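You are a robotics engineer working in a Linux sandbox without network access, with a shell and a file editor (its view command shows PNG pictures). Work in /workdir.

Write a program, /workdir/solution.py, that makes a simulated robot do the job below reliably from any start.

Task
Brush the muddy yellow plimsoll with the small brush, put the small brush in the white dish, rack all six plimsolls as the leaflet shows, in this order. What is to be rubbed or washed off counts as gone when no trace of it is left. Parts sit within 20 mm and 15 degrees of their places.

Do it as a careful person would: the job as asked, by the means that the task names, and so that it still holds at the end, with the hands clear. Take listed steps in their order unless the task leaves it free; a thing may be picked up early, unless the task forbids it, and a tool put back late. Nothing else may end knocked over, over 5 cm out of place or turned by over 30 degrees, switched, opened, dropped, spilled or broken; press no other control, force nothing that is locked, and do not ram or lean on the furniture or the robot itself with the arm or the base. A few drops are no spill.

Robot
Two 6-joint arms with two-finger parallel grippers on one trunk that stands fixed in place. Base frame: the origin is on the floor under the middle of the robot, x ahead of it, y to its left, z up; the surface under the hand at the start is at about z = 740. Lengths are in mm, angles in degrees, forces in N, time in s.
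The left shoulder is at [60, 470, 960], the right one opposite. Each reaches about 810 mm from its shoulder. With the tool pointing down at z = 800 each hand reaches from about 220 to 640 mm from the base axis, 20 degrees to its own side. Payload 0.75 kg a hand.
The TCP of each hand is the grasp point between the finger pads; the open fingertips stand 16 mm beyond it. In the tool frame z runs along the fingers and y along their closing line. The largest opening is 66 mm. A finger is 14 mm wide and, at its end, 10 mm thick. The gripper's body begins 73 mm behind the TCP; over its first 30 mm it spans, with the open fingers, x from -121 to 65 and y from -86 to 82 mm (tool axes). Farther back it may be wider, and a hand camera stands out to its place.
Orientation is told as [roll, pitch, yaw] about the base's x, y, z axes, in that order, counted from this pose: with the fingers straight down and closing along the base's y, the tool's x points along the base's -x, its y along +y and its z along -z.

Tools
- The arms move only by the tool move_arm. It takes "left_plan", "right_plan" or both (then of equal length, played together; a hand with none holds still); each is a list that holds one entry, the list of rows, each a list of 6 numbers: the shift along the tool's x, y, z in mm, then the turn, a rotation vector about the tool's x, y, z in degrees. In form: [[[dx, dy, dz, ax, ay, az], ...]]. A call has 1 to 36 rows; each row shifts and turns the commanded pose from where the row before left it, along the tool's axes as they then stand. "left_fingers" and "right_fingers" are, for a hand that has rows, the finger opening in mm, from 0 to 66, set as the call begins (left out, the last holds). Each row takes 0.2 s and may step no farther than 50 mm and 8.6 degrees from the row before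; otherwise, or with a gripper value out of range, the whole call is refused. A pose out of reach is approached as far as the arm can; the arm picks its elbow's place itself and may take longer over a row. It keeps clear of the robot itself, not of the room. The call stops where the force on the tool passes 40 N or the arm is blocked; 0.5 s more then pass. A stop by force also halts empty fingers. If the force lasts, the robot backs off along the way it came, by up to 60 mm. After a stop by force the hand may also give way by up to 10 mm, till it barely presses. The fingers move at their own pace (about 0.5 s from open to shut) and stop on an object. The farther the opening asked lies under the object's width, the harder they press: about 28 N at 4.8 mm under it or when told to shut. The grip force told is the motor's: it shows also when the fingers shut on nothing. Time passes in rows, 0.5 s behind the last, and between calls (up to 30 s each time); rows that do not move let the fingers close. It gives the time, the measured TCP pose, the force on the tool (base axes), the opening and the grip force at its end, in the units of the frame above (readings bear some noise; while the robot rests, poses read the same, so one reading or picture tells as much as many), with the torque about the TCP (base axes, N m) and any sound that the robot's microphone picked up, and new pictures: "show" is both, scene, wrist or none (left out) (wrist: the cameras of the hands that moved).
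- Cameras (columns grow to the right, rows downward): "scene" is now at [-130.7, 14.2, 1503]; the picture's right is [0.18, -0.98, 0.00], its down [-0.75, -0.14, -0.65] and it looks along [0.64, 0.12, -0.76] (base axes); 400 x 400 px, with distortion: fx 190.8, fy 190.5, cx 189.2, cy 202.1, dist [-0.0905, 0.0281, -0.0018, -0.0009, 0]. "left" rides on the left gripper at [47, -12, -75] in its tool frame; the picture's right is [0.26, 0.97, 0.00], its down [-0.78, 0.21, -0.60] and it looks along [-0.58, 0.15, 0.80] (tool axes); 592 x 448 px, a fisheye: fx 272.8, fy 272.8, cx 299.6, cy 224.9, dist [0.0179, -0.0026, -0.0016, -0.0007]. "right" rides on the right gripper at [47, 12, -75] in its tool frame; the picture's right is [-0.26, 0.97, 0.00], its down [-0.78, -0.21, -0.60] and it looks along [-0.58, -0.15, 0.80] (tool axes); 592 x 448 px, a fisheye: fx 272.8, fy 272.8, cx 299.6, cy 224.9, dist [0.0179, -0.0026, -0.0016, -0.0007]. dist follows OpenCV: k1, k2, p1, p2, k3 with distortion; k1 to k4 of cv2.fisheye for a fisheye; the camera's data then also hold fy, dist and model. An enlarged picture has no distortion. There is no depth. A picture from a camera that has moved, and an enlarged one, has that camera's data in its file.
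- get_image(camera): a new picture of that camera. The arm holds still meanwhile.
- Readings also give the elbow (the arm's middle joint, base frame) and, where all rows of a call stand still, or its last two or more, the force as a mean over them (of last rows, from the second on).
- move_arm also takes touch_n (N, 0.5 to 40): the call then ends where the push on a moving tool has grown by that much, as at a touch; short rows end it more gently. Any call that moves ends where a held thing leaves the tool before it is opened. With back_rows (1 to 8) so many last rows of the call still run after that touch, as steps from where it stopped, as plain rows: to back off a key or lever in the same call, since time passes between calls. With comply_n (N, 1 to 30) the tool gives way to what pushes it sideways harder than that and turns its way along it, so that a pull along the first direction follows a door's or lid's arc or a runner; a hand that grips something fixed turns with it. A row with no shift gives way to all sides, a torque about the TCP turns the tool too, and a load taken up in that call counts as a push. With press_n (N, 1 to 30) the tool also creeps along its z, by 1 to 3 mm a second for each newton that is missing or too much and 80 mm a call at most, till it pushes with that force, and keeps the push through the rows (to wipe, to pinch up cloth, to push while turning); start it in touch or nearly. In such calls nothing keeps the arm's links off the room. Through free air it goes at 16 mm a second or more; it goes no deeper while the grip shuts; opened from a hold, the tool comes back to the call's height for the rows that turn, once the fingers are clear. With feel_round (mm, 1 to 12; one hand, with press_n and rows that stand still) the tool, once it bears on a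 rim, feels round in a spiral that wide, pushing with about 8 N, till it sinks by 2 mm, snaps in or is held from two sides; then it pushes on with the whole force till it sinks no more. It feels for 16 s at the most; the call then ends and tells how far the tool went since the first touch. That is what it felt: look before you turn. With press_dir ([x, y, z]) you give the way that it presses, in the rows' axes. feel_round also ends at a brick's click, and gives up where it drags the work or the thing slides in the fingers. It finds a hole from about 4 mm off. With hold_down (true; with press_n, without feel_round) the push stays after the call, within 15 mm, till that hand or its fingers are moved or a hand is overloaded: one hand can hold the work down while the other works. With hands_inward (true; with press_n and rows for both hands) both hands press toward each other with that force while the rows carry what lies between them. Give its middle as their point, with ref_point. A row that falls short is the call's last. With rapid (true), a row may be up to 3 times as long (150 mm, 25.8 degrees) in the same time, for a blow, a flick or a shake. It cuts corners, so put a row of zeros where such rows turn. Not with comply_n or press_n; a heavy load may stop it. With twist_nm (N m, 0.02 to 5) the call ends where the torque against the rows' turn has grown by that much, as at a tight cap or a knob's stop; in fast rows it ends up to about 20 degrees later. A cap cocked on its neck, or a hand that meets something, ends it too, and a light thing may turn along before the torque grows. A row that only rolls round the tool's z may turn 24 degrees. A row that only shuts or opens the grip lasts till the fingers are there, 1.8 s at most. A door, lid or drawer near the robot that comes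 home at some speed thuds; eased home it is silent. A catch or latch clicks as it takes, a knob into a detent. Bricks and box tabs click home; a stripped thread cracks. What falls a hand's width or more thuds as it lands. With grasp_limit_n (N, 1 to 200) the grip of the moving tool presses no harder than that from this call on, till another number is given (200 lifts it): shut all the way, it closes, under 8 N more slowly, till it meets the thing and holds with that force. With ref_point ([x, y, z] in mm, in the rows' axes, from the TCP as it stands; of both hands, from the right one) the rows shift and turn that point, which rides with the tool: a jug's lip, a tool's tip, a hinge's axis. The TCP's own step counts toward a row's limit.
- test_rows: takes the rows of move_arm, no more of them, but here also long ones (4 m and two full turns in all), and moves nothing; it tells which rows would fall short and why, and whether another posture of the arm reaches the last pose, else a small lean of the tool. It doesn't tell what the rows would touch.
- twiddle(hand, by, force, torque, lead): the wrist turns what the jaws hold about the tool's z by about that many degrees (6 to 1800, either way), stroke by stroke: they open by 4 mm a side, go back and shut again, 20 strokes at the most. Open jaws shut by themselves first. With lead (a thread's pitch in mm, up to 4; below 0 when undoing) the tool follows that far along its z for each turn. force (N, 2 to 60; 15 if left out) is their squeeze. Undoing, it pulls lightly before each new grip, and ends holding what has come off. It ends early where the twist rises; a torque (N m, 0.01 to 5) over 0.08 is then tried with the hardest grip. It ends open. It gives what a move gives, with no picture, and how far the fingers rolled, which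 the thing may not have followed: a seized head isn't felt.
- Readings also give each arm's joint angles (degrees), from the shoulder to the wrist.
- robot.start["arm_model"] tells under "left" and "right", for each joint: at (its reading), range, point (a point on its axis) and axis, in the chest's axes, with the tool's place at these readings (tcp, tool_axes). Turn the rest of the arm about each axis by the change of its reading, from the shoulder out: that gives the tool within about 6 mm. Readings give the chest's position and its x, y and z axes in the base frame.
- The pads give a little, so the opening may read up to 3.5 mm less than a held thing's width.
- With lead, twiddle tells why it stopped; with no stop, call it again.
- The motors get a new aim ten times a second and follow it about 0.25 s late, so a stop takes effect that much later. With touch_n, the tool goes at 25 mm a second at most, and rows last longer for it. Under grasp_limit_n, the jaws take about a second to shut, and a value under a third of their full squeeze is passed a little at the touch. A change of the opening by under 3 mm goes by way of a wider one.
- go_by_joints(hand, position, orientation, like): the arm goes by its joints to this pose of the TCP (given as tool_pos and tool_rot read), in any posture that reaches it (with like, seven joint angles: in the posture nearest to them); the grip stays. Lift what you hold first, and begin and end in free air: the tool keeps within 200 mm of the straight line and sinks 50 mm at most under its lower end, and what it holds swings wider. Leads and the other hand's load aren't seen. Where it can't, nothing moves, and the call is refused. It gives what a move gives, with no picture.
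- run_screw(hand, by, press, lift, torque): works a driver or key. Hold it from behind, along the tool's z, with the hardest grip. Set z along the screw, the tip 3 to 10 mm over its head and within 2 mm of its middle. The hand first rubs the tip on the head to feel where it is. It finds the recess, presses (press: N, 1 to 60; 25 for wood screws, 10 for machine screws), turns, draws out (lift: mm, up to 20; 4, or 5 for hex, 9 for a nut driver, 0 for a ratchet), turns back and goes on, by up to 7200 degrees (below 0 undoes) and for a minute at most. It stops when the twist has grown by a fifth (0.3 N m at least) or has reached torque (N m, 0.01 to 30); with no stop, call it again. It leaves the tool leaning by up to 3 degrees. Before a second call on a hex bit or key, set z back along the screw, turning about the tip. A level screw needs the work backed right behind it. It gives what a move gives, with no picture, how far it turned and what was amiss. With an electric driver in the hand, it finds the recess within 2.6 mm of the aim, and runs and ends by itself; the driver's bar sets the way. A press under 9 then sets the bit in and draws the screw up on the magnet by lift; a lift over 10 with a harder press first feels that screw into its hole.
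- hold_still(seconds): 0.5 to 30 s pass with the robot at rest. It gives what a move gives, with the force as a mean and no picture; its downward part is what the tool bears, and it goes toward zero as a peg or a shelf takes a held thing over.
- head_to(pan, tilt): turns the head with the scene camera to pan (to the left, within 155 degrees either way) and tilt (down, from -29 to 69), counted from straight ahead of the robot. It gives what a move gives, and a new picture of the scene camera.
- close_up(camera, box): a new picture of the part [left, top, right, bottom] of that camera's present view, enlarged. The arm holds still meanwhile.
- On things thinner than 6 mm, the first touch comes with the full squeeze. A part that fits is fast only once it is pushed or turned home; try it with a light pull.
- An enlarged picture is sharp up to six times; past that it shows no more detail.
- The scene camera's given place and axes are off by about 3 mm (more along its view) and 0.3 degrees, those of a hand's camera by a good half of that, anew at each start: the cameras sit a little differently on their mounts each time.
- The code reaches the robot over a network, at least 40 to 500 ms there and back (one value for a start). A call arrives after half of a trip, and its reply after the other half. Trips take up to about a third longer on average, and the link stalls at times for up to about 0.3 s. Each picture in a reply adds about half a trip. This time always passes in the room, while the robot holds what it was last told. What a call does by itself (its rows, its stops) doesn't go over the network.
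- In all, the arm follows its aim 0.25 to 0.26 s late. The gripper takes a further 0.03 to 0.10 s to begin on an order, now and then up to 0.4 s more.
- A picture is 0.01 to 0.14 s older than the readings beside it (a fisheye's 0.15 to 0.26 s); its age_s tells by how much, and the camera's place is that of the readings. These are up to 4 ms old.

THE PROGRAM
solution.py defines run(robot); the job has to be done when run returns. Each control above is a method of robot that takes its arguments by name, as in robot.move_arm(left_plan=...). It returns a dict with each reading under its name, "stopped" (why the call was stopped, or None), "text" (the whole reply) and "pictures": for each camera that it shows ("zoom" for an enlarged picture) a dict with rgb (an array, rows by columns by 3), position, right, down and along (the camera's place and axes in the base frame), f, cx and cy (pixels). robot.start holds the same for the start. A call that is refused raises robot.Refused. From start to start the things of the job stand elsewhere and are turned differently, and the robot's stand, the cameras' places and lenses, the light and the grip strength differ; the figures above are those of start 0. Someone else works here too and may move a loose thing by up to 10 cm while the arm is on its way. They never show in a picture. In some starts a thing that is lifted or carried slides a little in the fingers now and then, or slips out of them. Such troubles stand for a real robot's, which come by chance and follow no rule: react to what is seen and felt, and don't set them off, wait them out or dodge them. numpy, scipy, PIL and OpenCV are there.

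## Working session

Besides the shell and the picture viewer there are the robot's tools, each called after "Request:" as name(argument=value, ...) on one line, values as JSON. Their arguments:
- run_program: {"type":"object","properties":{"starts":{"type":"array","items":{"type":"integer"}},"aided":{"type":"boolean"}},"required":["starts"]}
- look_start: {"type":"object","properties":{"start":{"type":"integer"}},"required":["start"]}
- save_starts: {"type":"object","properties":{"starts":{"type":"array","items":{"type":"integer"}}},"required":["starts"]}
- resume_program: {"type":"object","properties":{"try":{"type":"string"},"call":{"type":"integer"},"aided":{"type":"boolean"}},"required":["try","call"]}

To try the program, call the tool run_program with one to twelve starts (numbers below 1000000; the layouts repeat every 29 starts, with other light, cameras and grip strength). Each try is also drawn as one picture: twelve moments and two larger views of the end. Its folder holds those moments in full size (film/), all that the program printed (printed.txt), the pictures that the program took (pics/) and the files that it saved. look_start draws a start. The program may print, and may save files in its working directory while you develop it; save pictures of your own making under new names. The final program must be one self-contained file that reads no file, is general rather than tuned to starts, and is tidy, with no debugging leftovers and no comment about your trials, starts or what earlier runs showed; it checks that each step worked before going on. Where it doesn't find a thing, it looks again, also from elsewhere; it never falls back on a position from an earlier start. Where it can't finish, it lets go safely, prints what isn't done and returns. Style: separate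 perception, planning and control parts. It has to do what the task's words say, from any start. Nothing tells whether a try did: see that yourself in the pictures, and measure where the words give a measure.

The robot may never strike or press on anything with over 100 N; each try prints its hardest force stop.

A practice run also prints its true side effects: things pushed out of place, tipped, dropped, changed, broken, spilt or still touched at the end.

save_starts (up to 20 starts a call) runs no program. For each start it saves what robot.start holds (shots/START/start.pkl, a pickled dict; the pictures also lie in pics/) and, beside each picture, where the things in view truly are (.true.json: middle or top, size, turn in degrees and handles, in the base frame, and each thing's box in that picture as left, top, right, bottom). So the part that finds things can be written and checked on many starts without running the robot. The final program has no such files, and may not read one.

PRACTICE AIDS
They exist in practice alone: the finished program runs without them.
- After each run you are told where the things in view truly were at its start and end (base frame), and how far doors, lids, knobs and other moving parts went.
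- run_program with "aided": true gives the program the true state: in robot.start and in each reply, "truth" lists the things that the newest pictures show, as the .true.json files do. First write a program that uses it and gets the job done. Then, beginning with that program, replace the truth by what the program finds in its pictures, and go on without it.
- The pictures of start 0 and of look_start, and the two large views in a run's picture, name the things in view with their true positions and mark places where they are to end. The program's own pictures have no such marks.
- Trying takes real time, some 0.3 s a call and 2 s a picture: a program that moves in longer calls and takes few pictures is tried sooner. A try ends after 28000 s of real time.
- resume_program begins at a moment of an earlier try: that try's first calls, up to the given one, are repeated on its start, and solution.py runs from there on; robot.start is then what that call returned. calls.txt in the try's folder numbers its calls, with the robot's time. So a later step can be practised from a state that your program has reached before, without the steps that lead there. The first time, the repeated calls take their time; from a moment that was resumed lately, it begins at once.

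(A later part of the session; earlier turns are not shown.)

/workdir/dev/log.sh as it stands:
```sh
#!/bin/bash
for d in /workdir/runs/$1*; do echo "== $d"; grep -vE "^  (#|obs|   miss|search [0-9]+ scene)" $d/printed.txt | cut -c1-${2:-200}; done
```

Request:
run_program(starts=[14,43,72,101], aided=true)

```text
start 14: the program ran to its end; ended at 201 s after 67 calls; force stops 0; side effects: br brush is still touched; picture: runs/022_start14/film.png
truly, at the start (base frame, mm): small brush middle [580.0, -142.0, 756.0], turned 1.0 degrees; muddy yellow plimsoll middle [371.0, 149.0, 763.0], turned -153.0 degrees; dish top [625.0, -245.0, 744.0], turned -81.0 degrees; left red plimsoll middle [341.0, -76.0, 763.0], turned 8.0 degrees; right red plimsoll middle [344.0, 387.0, 763.0], turned -171.0 degrees; right yellow plimsoll middle [374.0, 278.0, 763.0], turned -160.0 degrees; left blue plimsoll middle [342.0, 13.0, 763.0], turned -175.0 degrees; right blue plimsoll middle [380.0, 564.0, 763.0], turned 22.0 degrees; white dish middle [625.0, -245.0, 748.0], turned -81.0 degrees
truly, at the end (base frame, mm): small brush middle [323.0, 135.0, 848.0], turned 112.0 degrees; muddy yellow plimsoll middle [381.0, 170.0, 765.0], turned -168.0 degrees; dish top [625.0, -245.0, 744.0], turned -81.0 degrees; left red plimsoll middle [341.0, -76.0, 763.0], turned 8.0 degrees; right red plimsoll middle [344.0, 387.0, 763.0], turned -171.0 degrees; right yellow plimsoll middle [374.0, 278.0, 763.0], turned -160.0 degrees; left blue plimsoll middle [342.0, 13.0, 763.0], turned -175.0 degrees; right blue plimsoll middle [380.0, 564.0, 763.0], turned 22.0 degrees
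6 right rack:16/21 lrp:41/48 lyp:37/38 ryp:36/37 lbp:26/32 brush:34/34 grip [-0.6 -0.7 -1.5 -0.   3.7  0.6]
  #54 t173 right rows 1 pos [326.9, 119.9, 833.8] F [-3.5, -5.9, 1.0] w 35.3 g 33.0 
  obs 27 right rack:16/21 lrp:41/48 lyp:38/38 ryp:36/37 lbp:26/32 brush:34/34 grip [-0.6 -0.8 -1.4 -0.2  3.6  0.6]
  #55 t177 right rows 7 pos [324.2, 121.0, 802.6] F [-0.7, -0.5, 2.8] w 35.3 g 33.1 
     miss [-1.2 -0.7 -1. ] q [ 63.  57.  50.  13.  51. 123.] run [ 0.2  2.9 -0.   0.4 -2.7 -0.6] lag [-0.01  0.01 -1.13  0.36  0.41 -0.29]
  #56 t179 right rows 8 pos [324.0, 122.2, 789.5] F [-6.9, -13.6, 6.9] w 35.3 g 33.0 
     miss [-1.2  0.4  3.9] q [ 63.  59.  50.  14.  50. 123.] run [-0.1  1.9 -0.4  0.3 -1.4 -0.6] lag [-0.1   0.31 -1.18  0.41 -0.15 -0.56]
  #57 t185 right rows 23 pos [326.5, 120.7, 785.8] F [-7.6, -15.5, 4.8] w 35.3 g 32.7 
     miss [ 1.3 -1.1  0.2] q [ 63.  59.  50.  13.  49. 123.] run [ 1.   2.2 -4.4 -1.   1.8  2.1] lag [ 0.14  0.12 -1.54  0.06  0.5   0.2 ]
  #58 t188 right rows 11 pos [325.4, 120.2, 845.6] F [1.1, 0.5, -5.3] w 35.3 g 33.8 
     miss [-0.5 -1.2 -1. ] q [ 63.  54.  48.  12.  56. 125.] run [ 0.1 -4.7 -2.7 -1.3  7.3  2.3] lag [ 0.11 -2.09 -1.61  0.01  0.33  0.24]
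  #59 t189 right rows 1 pos [325.5, 120.4, 846.4] F [0.5, 1.6, -5.2] w 35.3 g 32.7 
  obs 28 right rack:23/28 lrp:41/48 lyp:13/40 ryp:37/41 lbp:20/25 brush:34/34 grip [-0.4 -0.8 -1.7 -0.2  3.6  0.7]
NEAR obs28 lyp least 0.62 False (367,156,1 y-157 t0) [1.2s]
  search 13 right lyp none [2.3s]
trouble not where it was: the left yellow plimsoll
  obs 29 scene dish:28/28 lrp:18/18 grip [-0.4 -0.8 -1.6 -0.2  3.6  0.7]
  obs 30 scene lrp:96/96 lbp:32/39 grip [-0.4 -0.8 -1.6 -0.2  3.6  0.7]
  obs 31 scene rack:72/72 rrp:78/87 ryp:83/89 rbp:55/55 grip [-0.3 -0.8 -1.7 -0.2  3.6  0.7]
  obs 32 scene rack:98/98 rrp:79/87 ryp:83/89 brush:26/26 grip [ 2.3 -1.3  4.5  0.7 -1.6  0. ]
  obs 33 scene lrp:96/96 lbp:32/39 brush:11/11 grip [ 2.1 -1.3  5.1  0.9 -1.2  0.1]
  obs 34 scene rack:16/16 rrp:47/55 rbp:89/98 grip [ 2.2 -1.3  5.1  0.9 -1.2  0.1]
  search 14 scene lyp (374,170,0 y-168 t0) [1.8s]
  obs 35 scene rack:62/62 ryp:82/89 lbp:11/15 brush:26/26 lyp:30/35 grip [ 2.8 -1.4  6.9  1.4 -1.3 -0. ]
STOCK rack(526,201,-0 y0 t0) leaflet(701,231,0 y6 t0) dish(619,-244,-0 y10 t1) lrp(335,-76,0 y9 t0) rrp(336,387,-0 y-171 t0) ryp(367,278,0 y-160 t0) lbp(336,13,0 y-175 t0) rbp(371,563,-0 y22 t0) brush(317,137,93 y113 t10) lyp(374,170,0 y-168 t0)
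EXP 10 0 -90 infeasible
EXP 15 0 -90 infeasible

start 43: the program crashed; ended at 477 s after 156 calls; force stops 0; side effects: br brush is still touched; picture: runs/022_start43/film.png
truly, at the start (base frame, mm): small brush middle [580.0, -142.0, 756.0], turned 1.0 degrees; muddy yellow plimsoll middle [371.0, 149.0, 763.0], turned -153.0 degrees; dish top [625.0, -245.0, 744.0], turned -81.0 degrees; left red plimsoll middle [341.0, -76.0, 763.0], turned 8.0 degrees; right red plimsoll middle [344.0, 387.0, 763.0], turned -171.0 degrees; right yellow plimsoll middle [374.0, 278.0, 763.0], turned -160.0 degrees; left blue plimsoll middle [342.0, 13.0, 763.0], turned -175.0 degrees; right blue plimsoll middle [380.0, 564.0, 763.0], turned 22.0 degrees
truly, at the end (base frame, mm): small brush middle [181.0, 5.0, 908.0], turned -155.0 degrees; muddy yellow plimsoll middle [379.0, 162.0, 763.0], turned -164.0 degrees; dish top [625.0, -245.0, 744.0], turned -81.0 degrees; left red plimsoll middle [341.0, -76.0, 763.0], turned 8.0 degrees; right red plimsoll middle [344.0, 387.0, 763.0], turned -171.0 degrees; right yellow plimsoll middle [374.0, 278.0, 763.0], turned -160.0 degrees; left blue plimsoll middle [342.0, 13.0, 763.0], turned -175.0 degrees; right blue plimsoll middle [380.0, 564.0, 763.0], turned 22.0 degrees
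run [ 32.6  26.9 -47.5  -0.   20.5 -50.1] lag [ 0.28 -0.64 -0.83 -0.05  0.25  0.02]
  #152 t462 right rows 1 pos [195.4, 13.3, 960.7] F [-2.6, -12.1, -3.0] w 35.3 g 25.0 
  obs 77 right rack:62/62 lrp:91/95 rrp:61/83 ryp:8/27 lbp:45/48 rbp:52/67 brush:31/36 grip [ 2.3 -1.9 -2.1 -0.1  1.8  0.4]
  search 46 right lyp none [1.2s]
  #153 t467 right rows 11 pos [195.2, 13.5, 925.3] F [0.5, 2.8, 3.0] w 35.3 g 25.1 
     miss [-0.6  0.3  0.5] q [ 75.  31.  70.  -2.  78. -47.] run [ -0.1   1.2   4.8   0.   -6.  -49.9] lag [ 0.17 -0.59 -0.07  0.03  0.26 -0.12]
  #154 t468 right rows 1 pos [195.1, 13.2, 924.9] F [1.3, 3.7, 2.3] w 35.3 g 24.9 
  obs 78 right rack:89/93 lbp:67/76 brush:33/36 grip [ 2.5 -2.3 -2.4  0.4  2.5  0.1]
  search 47 right lyp none [3.0s]
  #155 t476 right rows 18 pos [194.5, 12.4, 922.3] F [-0.5, 0.1, 1.7] w 35.3 g 24.8 
     miss [-1.3 -0.8 -2.5] q [75. 32. 70. -2. 78. 53.] run [-0.1  0.  -0.   0.1 -0.  99.9] lag [ 0.08 -0.71 -0.44 -0.03  0.34  0.37]
  #156 t477 right rows 1 pos [194.4, 12.4, 922.2] F [0.2, 0.2, 0.7] w 35.3 g 24.6 
  obs 79 right rack:82/91 lrp:27/27 brush:33/35 grip [ 2.3 -2.  -1.6 -0.4  1.7  0.5]
  search 48 right lyp none [2.0s]
Traceback (most recent call last):
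  File "solution.py", line 2084, in run
    try: touch(*p)
         ~~~~~^^^^
  File "solution.py", line 2073, in touch
    lo.check(hand, MUDDY); lo.check(hand, 'brush')
    ~~~~~~~~^^^^^^^^^^^^^
  File "solution.py", line 1670, in check
    raise Trouble("not where it was: the " + " and the ".join(gone))
<run_path>.Trouble: not where it was: the left yellow plimsoll

During handling of the above exception, another exception occurred:

Traceback (most recent call last):
  File "solution.py", line 2086, in run
    print('trouble', e); job.recover()
                         ~~~~~~~~~~~^^
  File "solution.py", line 1824, in recover
    self.take_stock()
    ~~~~~~~~~~~~~~~^^
  File "solution.py", line 2018, in f
    r = orig(self, *a, **k)
  File "solution.py", line 1843, in take_stock
    self.lookout.roam(self.loaded_hands() or HANDS)
    ~~~~~~~~~~~~~~~~~^^^^^^^^^^^^^^^^^^^^^^^^^^^^^^
  File "solution.py", line 1643, in roam
    raise Trouble("not found: the " + " and the ".join(self.missing()))
<run_path>.Trouble: not found: the left yellow plimsoll

start 72: the program ran to its end; ended at 131 s after 40 calls; force stops 0; side effects: br brush is still touched; picture: runs/022_start72/film.png
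truly, at the start (base frame, mm): small brush middle [580.0, -142.0, 756.0], turned 1.0 degrees; muddy yellow plimsoll middle [371.0, 149.0, 763.0], turned -153.0 degrees; dish top [625.0, -245.0, 744.0], turned -81.0 degrees; left red plimsoll middle [341.0, -76.0, 763.0], turned 8.0 degrees; right red plimsoll middle [344.0, 387.0, 763.0], turned -171.0 degrees; right yellow plimsoll middle [374.0, 278.0, 763.0], turned -160.0 degrees; left blue plimsoll middle [342.0, 13.0, 763.0], turned -175.0 degrees; right blue plimsoll middle [380.0, 564.0, 763.0], turned 22.0 degrees; white dish middle [625.0, -245.0, 748.0], turned -81.0 degrees
truly, at the end (base frame, mm): small brush middle [275.0, 45.0, 878.0], turned 117.0 degrees; muddy yellow plimsoll middle [371.0, 149.0, 763.0], turned -153.0 degrees; dish top [625.0, -245.0, 744.0], turned -81.0 degrees; left red plimsoll middle [341.0, -76.0, 763.0], turned 8.0 degrees; right red plimsoll middle [344.0, 387.0, 763.0], turned -171.0 degrees; right yellow plimsoll middle [374.0, 278.0, 763.0], turned -160.0 degrees; left blue plimsoll middle [342.0, 13.0, 763.0], turned -175.0 degrees; right blue plimsoll middle [380.0, 564.0, 763.0], turned 22.0 degrees
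9, 1.0, 3.3] w 53.4 g 0.1 
     miss [-0.9 -3.  -1.6] q [  37.   51.   62.  -17.   52. -133.] run [ 0.1  3.3 -0.  -0.6 -3.   1. ] lag [ 0.02 -0.21 -0.77  0.16  0.33  0.01]
  #29 t103 right rows 5 pos [566.7, -139.0, 799.3] F [-11.3, -9.3, 1.4] w 53.4 g 0.0 
     miss [ 0.3 -0.6 -1.4] q [  37.   51.   61.  -17.   52. -134.] run [ 0.1  0.3 -0.9  0.3  0.4 -0.1] lag [ 0.15 -0.54 -0.79 -0.08  0.08  0.07]
  #30 t104 right rows 1 pos [566.8, -138.9, 799.3] F [-10.4, -8.9, 2.0] w 53.4 g 0.1 
  obs 15 right rack:11/11 dish:25/25 lrp:23/31 brush:60/60
  #31 t107 right rows 8 pos [563.3, -139.9, 758.4] F [-0.9, 0.0, 5.0] w 52.6 g 0.0 
     miss [-3.  -1.8 -3.5] q [  38.   55.   62.  -18.   48. -132.] run [ 0.1  3.7 -0.  -1.2 -4.   1.5] lag [ 0.13 -0.38 -0.42 -0.25  0.03  0.08]
  #32 t109 right rows 5 pos [565.9, -138.0, 760.0] F [-10.0, -8.8, 3.6] w 53.2 g 0.0 
     miss [-0.4  0.1 -1.9] q [  38.   55.   61.  -18.   48. -132.] run [-0.  -0.  -0.5 -0.1 -0.1  0. ] lag [ 0.08 -0.69 -0.58 -0.22 -0.21  0.17]
  #33 t110 right rows 4 pos [566.7, -137.9, 760.3] F [-3.0, -2.2, 1.4] w 35.5 g 33.1 
  #34 t113 right rows 11 pos [566.0, -138.5, 827.4] F [2.2, 1.9, -5.2] w 35.5 g 33.6 
     miss [-0.9 -0.1 -3.2] q [  38.   49.   60.  -16.   56. -135.] run [ 0.  -6.7 -1.4  1.7  7.7 -2.7] lag [ 0.08 -2.29 -1.01  0.1   0.27 -0.27]
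  #35 t114 right rows 1 pos [566.1, -138.3, 827.8] F [3.0, 1.2, -5.3] w 35.5 g 32.7 
  obs 16 right rack:23/23 dish:42/43 lrp:27/33 brush:36/36 grip [ 0.2  0.1 -0.3 -0.4  1.7  0.4]
  #36 t124 right rows 36 pos [335.4, 106.2, 903.4] F [-10.3, -16.9, -1.9] w 35.5 g 32.9 
  #37 t126 right rows 6 pos [326.4, 109.2, 842.8] F [-2.2, -3.2, 2.0] w 35.5 g 32.8 
     miss [-1.9 -2.9 -4.2] q [ 62.  55.  45.  14.  63. 120.] run [23.9 11.8  7.6 29.7 -9.2 -2.6] lag [ 0.09  0.02 -1.47  0.04  0.75  0.21]
  #38 t129 right rows 8 pos [278.9, 34.1, 878.5] F [6.6, 12.0, -2.9] w 35.5 g 33.2 
     miss [ 1.8 -1.  -0. ] q [ 62.  33.  80.  16.  51. 117.] run [  0.8 -22.9  35.6   2.2 -12.5  -3.5] lag [ 0.39 -2.17 -0.21 -0.03 -0.15  0.02]
  #39 t130 right rows 1 pos [278.8, 34.1, 878.6] F [5.9, 11.9, -3.1] w 35.5 g 33.0 
  obs 17 right rack:19/23 lrp:16/24 lyp:71/82 brush:33/35 grip [-1.1 -0.2 -0.6  0.2  2.5  0.2]
  obs 18 right lyp:30/40 brush:10/11 grip [-1.2 -0.3 -0.5  0.4  1.6 -0.2]
MUD 5.95 cap 0.0833 canvas 0.1699
EXP 5 0 -90 infeasible
EXP 5 0 -90 infeasible
EXP 5 0 -90 infeasible
EXP 5 0 -45 infeasible
EXP 5 0 -135 infeasible
EXP 10 0 -45 infeasible
EXP 10 0 -135 infeasible

start 101: the program crashed; ended at 464 s after 144 calls; force stops 0; side effects: br brush is still touched; picture: runs/022_start101/film.png
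truly, at the start (base frame, mm): small brush middle [580.0, -142.0, 756.0], turned 1.0 degrees; muddy yellow plimsoll middle [371.0, 149.0, 763.0], turned -153.0 degrees; dish top [625.0, -245.0, 744.0], turned -81.0 degrees; left red plimsoll middle [341.0, -76.0, 763.0], turned 8.0 degrees; right red plimsoll middle [344.0, 387.0, 763.0], turned -171.0 degrees; right yellow plimsoll middle [374.0, 278.0, 763.0], turned -160.0 degrees; left blue plimsoll middle [342.0, 13.0, 763.0], turned -175.0 degrees; right blue plimsoll middle [380.0, 564.0, 763.0], turned 22.0 degrees; white dish middle [625.0, -245.0, 748.0], turned -81.0 degrees
truly, at the end (base frame, mm): small brush middle [179.0, 4.0, 911.0], turned -156.0 degrees; muddy yellow plimsoll middle [381.0, 165.0, 763.0], turned -167.0 degrees; dish top [625.0, -245.0, 744.0], turned -81.0 degrees; left red plimsoll middle [341.0, -76.0, 763.0], turned 8.0 degrees; right red plimsoll middle [344.0, 387.0, 763.0], turned -171.0 degrees; right yellow plimsoll middle [374.0, 278.0, 763.0], turned -160.0 degrees; left blue plimsoll middle [342.0, 13.0, 763.0], turned -175.0 degrees; right blue plimsoll middle [380.0, 564.0, 763.0], turned 22.0 degrees
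33.   25.9 -45.8   0.1  20.1 -49.7] lag [ 0.33 -0.4  -1.14 -0.13  0.35  0.14]
  #140 t448 right rows 1 pos [193.5, 10.4, 961.8] F [-3.2, -11.3, -2.3] w 35.1 g 32.9 
  obs 72 right rack:52/52 lrp:93/96 rrp:55/83 ryp:11/31 lbp:30/36 rbp:70/88 brush:33/34 grip [ 3.5 -1.1 -2.2 -0.4  0.7  0.5]
  search 46 right lyp none [1.4s]
  #141 t454 right rows 11 pos [191.6, 10.2, 924.3] F [0.6, 0.1, 1.3] w 35.1 g 32.8 
     miss [-1.  -0.6 -1.4] q [ 76.  31.  71.  -3.  78. -46.] run [  0.1   1.4   4.6  -0.1  -5.8 -50. ] lag [ 0.13 -0.48 -0.42  0.11  0.24 -0.16]
  #142 t454 right rows 1 pos [191.6, 10.1, 924.1] F [-0.1, -0.6, 2.1] w 35.1 g 32.5 
  obs 73 right rack:77/78 lbp:72/81 brush:31/33 grip [ 3.1 -1.4 -2.7 -0.   0.7  0.4]
  search 47 right lyp none [3.3s]
  #143 t464 right rows 18 pos [192.7, 11.6, 924.8] F [-0.3, -0.3, 0.1] w 35.1 g 32.4 
     miss [ 0.1  0.7 -0.8] q [75. 31. 71. -2. 78. 53.] run [-0.2 -0.  -0.3  0.2  0.1 99.7] lag [ 0.   -0.61 -1.09  0.02  0.42  0.38]
  #144 t464 right rows 1 pos [192.7, 11.7, 924.7] F [-0.5, -1.2, 0.4] w 35.1 g 32.4 
  obs 74 right rack:84/93 lrp:25/25 brush:34/34 grip [ 3.6 -1.3 -2.1 -0.3  0.6  0.6]
  search 48 right lyp none [2.3s]
Traceback (most recent call last):
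  File "solution.py", line 2084, in run
    try: touch(*p)
         ~~~~~^^^^
  File "solution.py", line 2073, in touch
    lo.check(hand, MUDDY); lo.check(hand, 'brush')
    ~~~~~~~~^^^^^^^^^^^^^
  File "solution.py", line 1670, in check
    raise Trouble("not where it was: the " + " and the ".join(gone))
<run_path>.Trouble: not where it was: the left yellow plimsoll

During handling of the above exception, another exception occurred:

Traceback (most recent call last):
  File "solution.py", line 2086, in run
    print('trouble', e); job.recover()
                         ~~~~~~~~~~~^^
  File "solution.py", line 1824, in recover
    self.take_stock()
    ~~~~~~~~~~~~~~~^^
  File "solution.py", line 2018, in f
    r = orig(self, *a, **k)
  File "solution.py", line 1843, in take_stock
    self.lookout.roam(self.loaded_hands() or HANDS)
    ~~~~~~~~~~~~~~~~~^^^^^^^^^^^^^^^^^^^^^^^^^^^^^^
  File "solution.py", line 1643, in roam
    raise Trouble("not found: the " + " and the ".join(self.missing()))
<run_path>.Trouble: not found: the left yellow plimsoll
```

```bash
cd /workdir; dev/log.sh 022 260
```

```text
== /workdir/runs/022_start101
STOCK rack(537,202,0 y0 t0) leaflet(721,234,0 y9 t0) dish(629,-243,-0 y10 t1) lrp(346,-74,0 y9 t0) rrp(348,389,0 y-171 t0) lyp(376,151,0 y-153 t0) ryp(379,280,0 y-160 t0) lbp(346,15,-0 y-175 t0) rbp(384,566,-0 y22 t0) brush(584,-140,0 y1 t0)
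LEG brush from (584,-140,0 y1 t0) right cost 1.8 final True to (329,127,30 y117 t8) grasp x -15 axis [ 0.3  0.  -0.9] [0s]
MUD 6.58 cap 0.0922 canvas 0.1681
EXP slope 15 roll 0 bearing -90 depth 4 n 2: Fz 5.4 5.3 short 2.9 1.7 truth ([371.0, 149.0], -153.0, 0) -> ([374.0, 155.0], -156.0, 0) est move [-4.8 -3.1 -2.8] grip [ 0.   0.1  0.2 -0.5 -0.2  0.1]
MUD 4.86 cap 0.0681 canvas 0.1476
NEAR obs27 lyp least 0.62 True (381,160,0 y-161 t0) [1.0s]
EXP slope 15 roll 0 bearing -90 depth 4 n 2: Fz 4.3 3.8 short 2.9 1.6 truth ([374.0, 155.0], -156.0, 0) -> ([377.0, 159.0], -161.0, 0) est move [-4.6 -2.9 -5.2] grip [ 0.  -0.   0.1 -0.3 -0.2  0. ]
NEAR obs30 lyp least 0.86 False (381,161,0 y-161 t0) [1.3s]
MUD 4.05 cap 0.0567 canvas 0.1239
NEAR obs32 lyp least 0.87 False (381,161,0 y-161 t0) [1.0s]
NEAR obs34 lyp least 0.62 False (381,161,0 y-161 t0) [1.3s]
  search 13 right lyp none [2.4s]
trouble not where it was: the left yellow plimsoll
  search 16 right lyp none [2.1s]
  search 17 right lyp none [1.4s]
  search 18 right lyp none [1.3s]
  search 19 right lyp none [0.9s]
  search 20 right lyp none [3.1s]
  search 21 right lyp none [1.1s]
  search 22 right lyp none [2.0s]
  search 23 right lyp none [0.6s]
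  search 24 right lyp none [1.8s]
  search 25 right lyp none [1.0s]
  search 26 right lyp none [2.0s]
  search 27 right lyp none [2.6s]
  search 28 right lyp none [2.5s]
  search 29 right lyp none [0.0s]
  search 30 right lyp none [0.0s]
  search 31 right lyp none [2.0s]
  search 32 right lyp none [1.7s]
  search 33 right lyp none [0.1s]
  search 34 right lyp none [1.5s]
  search 35 right lyp none [1.8s]
  search 36 right lyp none [2.4s]
  search 37 right lyp none [1.9s]
  search 38 right lyp none [2.2s]
  search 39 right lyp none [1.0s]
  search 40 right lyp none [1.9s]
  search 41 right lyp none [2.1s]
  search 42 right lyp none [0.2s]
  search 43 right lyp none [0.0s]
  search 44 right lyp none [3.4s]
  search 45 right lyp none [0.0s]
  search 46 right lyp none [1.4s]
  search 47 right lyp none [3.3s]
  search 48 right lyp none [2.3s]
Traceback (most recent call last):
  File "solution.py", line 2084, in run
    try: touch(*p)
         ~~~~~^^^^
  File "solution.py", line 2073, in touch
    lo.check(hand, MUDDY); lo.check(hand, 'brush')
    ~~~~~~~~^^^^^^^^^^^^^
  File "solution.py", line 1670, in check
    raise Trouble("not where it was: the " + " and the ".join(gone))
<run_path>.Trouble: not where it was: the left yellow plimsoll

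During handling of the above exception, another exception occurred:

Traceback (most recent call last):
  File "solution.py", line 2086, in run
    print('trouble', e); job.recover()
                         ~~~~~~~~~~~^^
  File "solution.py", line 1824, in recover
    self.take_stock()
    ~~~~~~~~~~~~~~~^^
  File "solution.py", line 2018, in f
    r = orig(self, *a, **k)
  File "solution.py", line 1843, in take_stock
    self.lookout.roam(self.loaded_hands() or HANDS)
    ~~~~~~~~~~~~~~~~~^^^^^^^^^^^^^^^^^^^^^^^^^^^^^^
  File "solution.py", line 1643, in roam
    raise Trouble("not found: the " + " and the ".join(self.missing()))
<run_path>.Trouble: not found: the left yellow plimsoll
== /workdir/runs/022_start14
STOCK rack(526,201,-0 y0 t0) leaflet(701,231,0 y6 t0) dish(619,-244,-0 y10 t1) lrp(336,-76,0 y9 t0) rrp(337,387,0 y-171 t0) lyp(365,149,0 y-153 t0) ryp(367,278,0 y-160 t0) lbp(336,13,-0 y-175 t0) rbp(371,564,-0 y22 t0) brush(573,-141,-0 y1 t0)
LEG brush from (573,-141,-0 y1 t0) right cost 1.8 final True to (318,125,30 y117 t8) grasp x -15 axis [ 0.3  0.  -0.9] [1s]
MUD 5.85 cap 0.0820 canvas 0.1690
EXP 0 0 -90 infeasible
EXP 0 0 -90 infeasible
NEAR obs21 lyp least 0.76 True (366,155,0 y-157 t0) [1.3s]
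EXP slope 5 roll 0 bearing -90 depth 6 n 2: Fz 5.9 5.1 short 3.8 2.9 truth ([371.0, 149.0], -153.0, 0) -> ([374.0, 156.0], -157.0, 0) est move [-5.6 -5.  -4.7] grip [-0.2 -0.2  0.4 -0.2  0.1  0.4]
MUD 5.01 cap 0.0701 canvas 0.1441
EXP 5 0 -90 infeasible
NEAR obs28 lyp least 0.62 False (367,156,1 y-157 t0) [1.2s]
  search 13 right lyp none [2.3s]
trouble not where it was: the left yellow plimsoll
STOCK rack(526,201,-0 y0 t0) leaflet(701,231,0 y6 t0) dish(619,-244,-0 y10 t1) lrp(335,-76,0 y9 t0) rrp(336,387,-0 y-171 t0) ryp(367,278,0 y-160 t0) lbp(336,13,0 y-175 t0) rbp(371,563,-0 y22 t0) brush(317,137,93 y113 t10) lyp(374,170,0 y-168 t0)
EXP 10 0 -90 infeasible
EXP 15 0 -90 infeasible
== /workdir/runs/022_start43
STOCK rack(532,200,0 y0 t0) leaflet(713,230,0 y7 t0) dish(625,-246,-0 y10 t1) lrp(341,-77,0 y9 t0) rrp(343,386,-0 y-171 t0) lyp(371,148,0 y-153 t0) ryp(373,277,0 y-160 t0) lbp(342,13,-0 y-175 t0) rbp(379,563,-0 y22 t0) brush(579,-143,0 y1 t0)
LEG brush from (579,-143,0 y1 t0) right cost 1.7 final True to (324,124,30 y117 t8) grasp x -15 axis [ 0.3  0.  -0.9] [0s]
MUD 6.48 cap 0.0908 canvas 0.1641
EXP slope 10 roll 0 bearing -90 depth 3 n 2: Fz 5.0 2.7 short 2.1 1.8 truth ([371.0, 149.0], -153.0, 0) -> ([373.0, 153.0], -155.0, 0) est move [-2.8 -2.3 -1.9] grip [ 0.1  0.3 -0.3 -0.5  0.3  0.1]
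MUD 5.01 cap 0.0702 canvas 0.1409
EXP slope 10 roll 0 bearing -90 depth 3 n 2: Fz 3.5 2.3 short 1.0 1.8 truth ([373.0, 153.0], -155.0, 0) -> ([373.0, 153.0], -155.0, 0) est move [-0.3 -0.4 -0.5] grip [ 0.1  0.1  0.2 -0.1 -0.1  0.2]
MUD 4.17 cap 0.0584 canvas 0.1205
EXP slope 10 roll 0 bearing -90 depth 6 n 2: Fz 7.1 3.7 short 4.1 3.7 truth ([373.0, 153.0], -155.0, 0) -> ([376.0, 157.0], -159.0, 0) est move [-4.  -2.8 -3.1] grip [-0.1 -0.1 -0.3  0.   0.1  0.1]
MUD 2.74 cap 0.0384 canvas 0.0833
NEAR obs39 lyp least 0.62 False (376,156,0 y-158 t0) [1.2s]
  search 13 right lyp none [2.0s]
trouble not where it was: the left yellow plimsoll
  search 16 right lyp none [2.0s]
  search 17 right lyp none [0.7s]
  search 18 right lyp none [1.5s]
  search 19 right lyp none [2.1s]
  search 20 right lyp none [2.7s]
  search 21 right lyp none [1.0s]
  search 22 right lyp none [1.7s]
  search 23 right lyp none [1.0s]
  search 24 right lyp none [1.6s]
  search 25 right lyp none [0.7s]
  search 26 right lyp none [1.8s]
  search 27 right lyp none [2.4s]
  search 28 right lyp none [2.2s]
  search 29 right lyp none [0.0s]
  search 30 right lyp none [0.0s]
  search 31 right lyp none [1.6s]
  search 32 right lyp none [2.2s]
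  search 33 right lyp none [0.0s]
  search 34 right lyp none [1.2s]
  search 35 right lyp none [1.8s]
  search 36 right lyp none [2.4s]
  search 37 right lyp none [2.0s]
  search 38 right lyp none [2.5s]
  search 39 right lyp none [0.9s]
  search 40 right lyp none [1.6s]
  search 41 right lyp none [1.8s]
  search 42 right lyp none [0.2s]
  search 43 right lyp none [0.0s]
  search 44 right lyp none [3.6s]
  search 45 right lyp none [0.0s]
  search 46 right lyp none [1.2s]
  search 47 right lyp none [3.0s]
  search 48 right lyp none [2.0s]
Traceback (most recent call last):
  File "solution.py", line 2084, in run
    try: touch(*p)
         ~~~~~^^^^
  File "solution.py", line 2073, in touch
    lo.check(hand, MUDDY); lo.check(hand, 'brush')
    ~~~~~~~~^^^^^^^^^^^^^
  File "solution.py", line 1670, in check
    raise Trouble("not where it was: the " + " and the ".join(gone))
<run_path>.Trouble: not where it was: the left yellow plimsoll

During handling of the above exception, another exception occurred:

Traceback (most recent call last):
  File "solution.py", line 2086, in run
    print('trouble', e); job.recover()
                         ~~~~~~~~~~~^^
  File "solution.py", line 1824, in recover
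    self.take_stock()
    ~~~~~~~~~~~~~~~^^
  File "solution.py", line 2018, in f
    r = orig(self, *a, **k)
  File "solution.py", line 1843, in take_stock
    self.lookout.roam(self.loaded_hands() or HANDS)
    ~~~~~~~~~~~~~~~~~^^^^^^^^^^^^^^^^^^^^^^^^^^^^^^
  File "solution.py", line 1643, in roam
    raise Trouble("not found: the " + " and the ".join(self.missing()))
<run_path>.Trouble: not found: the left yellow plimsoll
== /workdir/runs/022_start72
STOCK rack(533,194,0 y0 t0) leaflet(712,224,0 y8 t0) dish(627,-252,-0 y10 t1) lrp(342,-82,0 y8 t0) rrp(345,381,-0 y-171 t0) lyp(372,143,0 y-153 t0) ryp(375,272,0 y-160 t0) lbp(343,7,-0 y-175 t0) rbp(380,558,-0 y22 t0) brush(581,-148,-0 y0 t0)
LEG brush from (581,-148,-0 y0 t0) right cost 1.8 final True to (326,120,30 y117 t8) grasp x -15 axis [ 0.3  0.  -0.9] [0s]
MUD 5.95 cap 0.0833 canvas 0.1699
EXP 5 0 -90 infeasible
EXP 5 0 -90 infeasible
EXP 5 0 -90 infeasible
EXP 5 0 -45 infeasible
EXP 5 0 -135 infeasible
EXP 10 0 -45 infeasible
EXP 10 0 -135 infeasible
```

```bash
cd /workdir; ls; wc -l src/*.py; ls dev; ls runs | tail -20
```

```text
__pycache__
bak
dev
pics
runs
shots
solution.py
src
start0
  222 src/p1_geometry.py
  202 src/p2_shapes.py
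  456 src/p3_perception.py
  318 src/p4a_planning.py
  217 src/p4b_pushing.py
  366 src/p5_control.py
  155 src/p6_job.py
 1936 total
armfit.py
ba.pkl
ba.py
ba_run.py
base.py
build.sh
debug.py
e0.py
e1.py
e2.py
e3.py
e4.py
e5.py
e6.py
e7.py
harness.py
kin.py
lags.pkl
lay.py
layouts.pkl
lib.py
log.sh
m.png
m2.png
mask_left.npy
mask_right.npy
sheet.py
slab.py
sub.py
t1.py
t10.py
t11.py
t12.py
t13.py
t14.py
t15.py
t16.py
t2.py
t3.py
t4.py
t5.py
t6.py
t7.py
t8.py
t9.py
toe_ref.png
util.py
011_start1
012_start12
013_start11
014_start2
015_start0
016_start0
017_start3
017_start5
017_start8
018_start0
019_start0
020_start0
021_start12
021_start27
021_start4
021_start6
022_start101
022_start14
022_start43
022_start72
```

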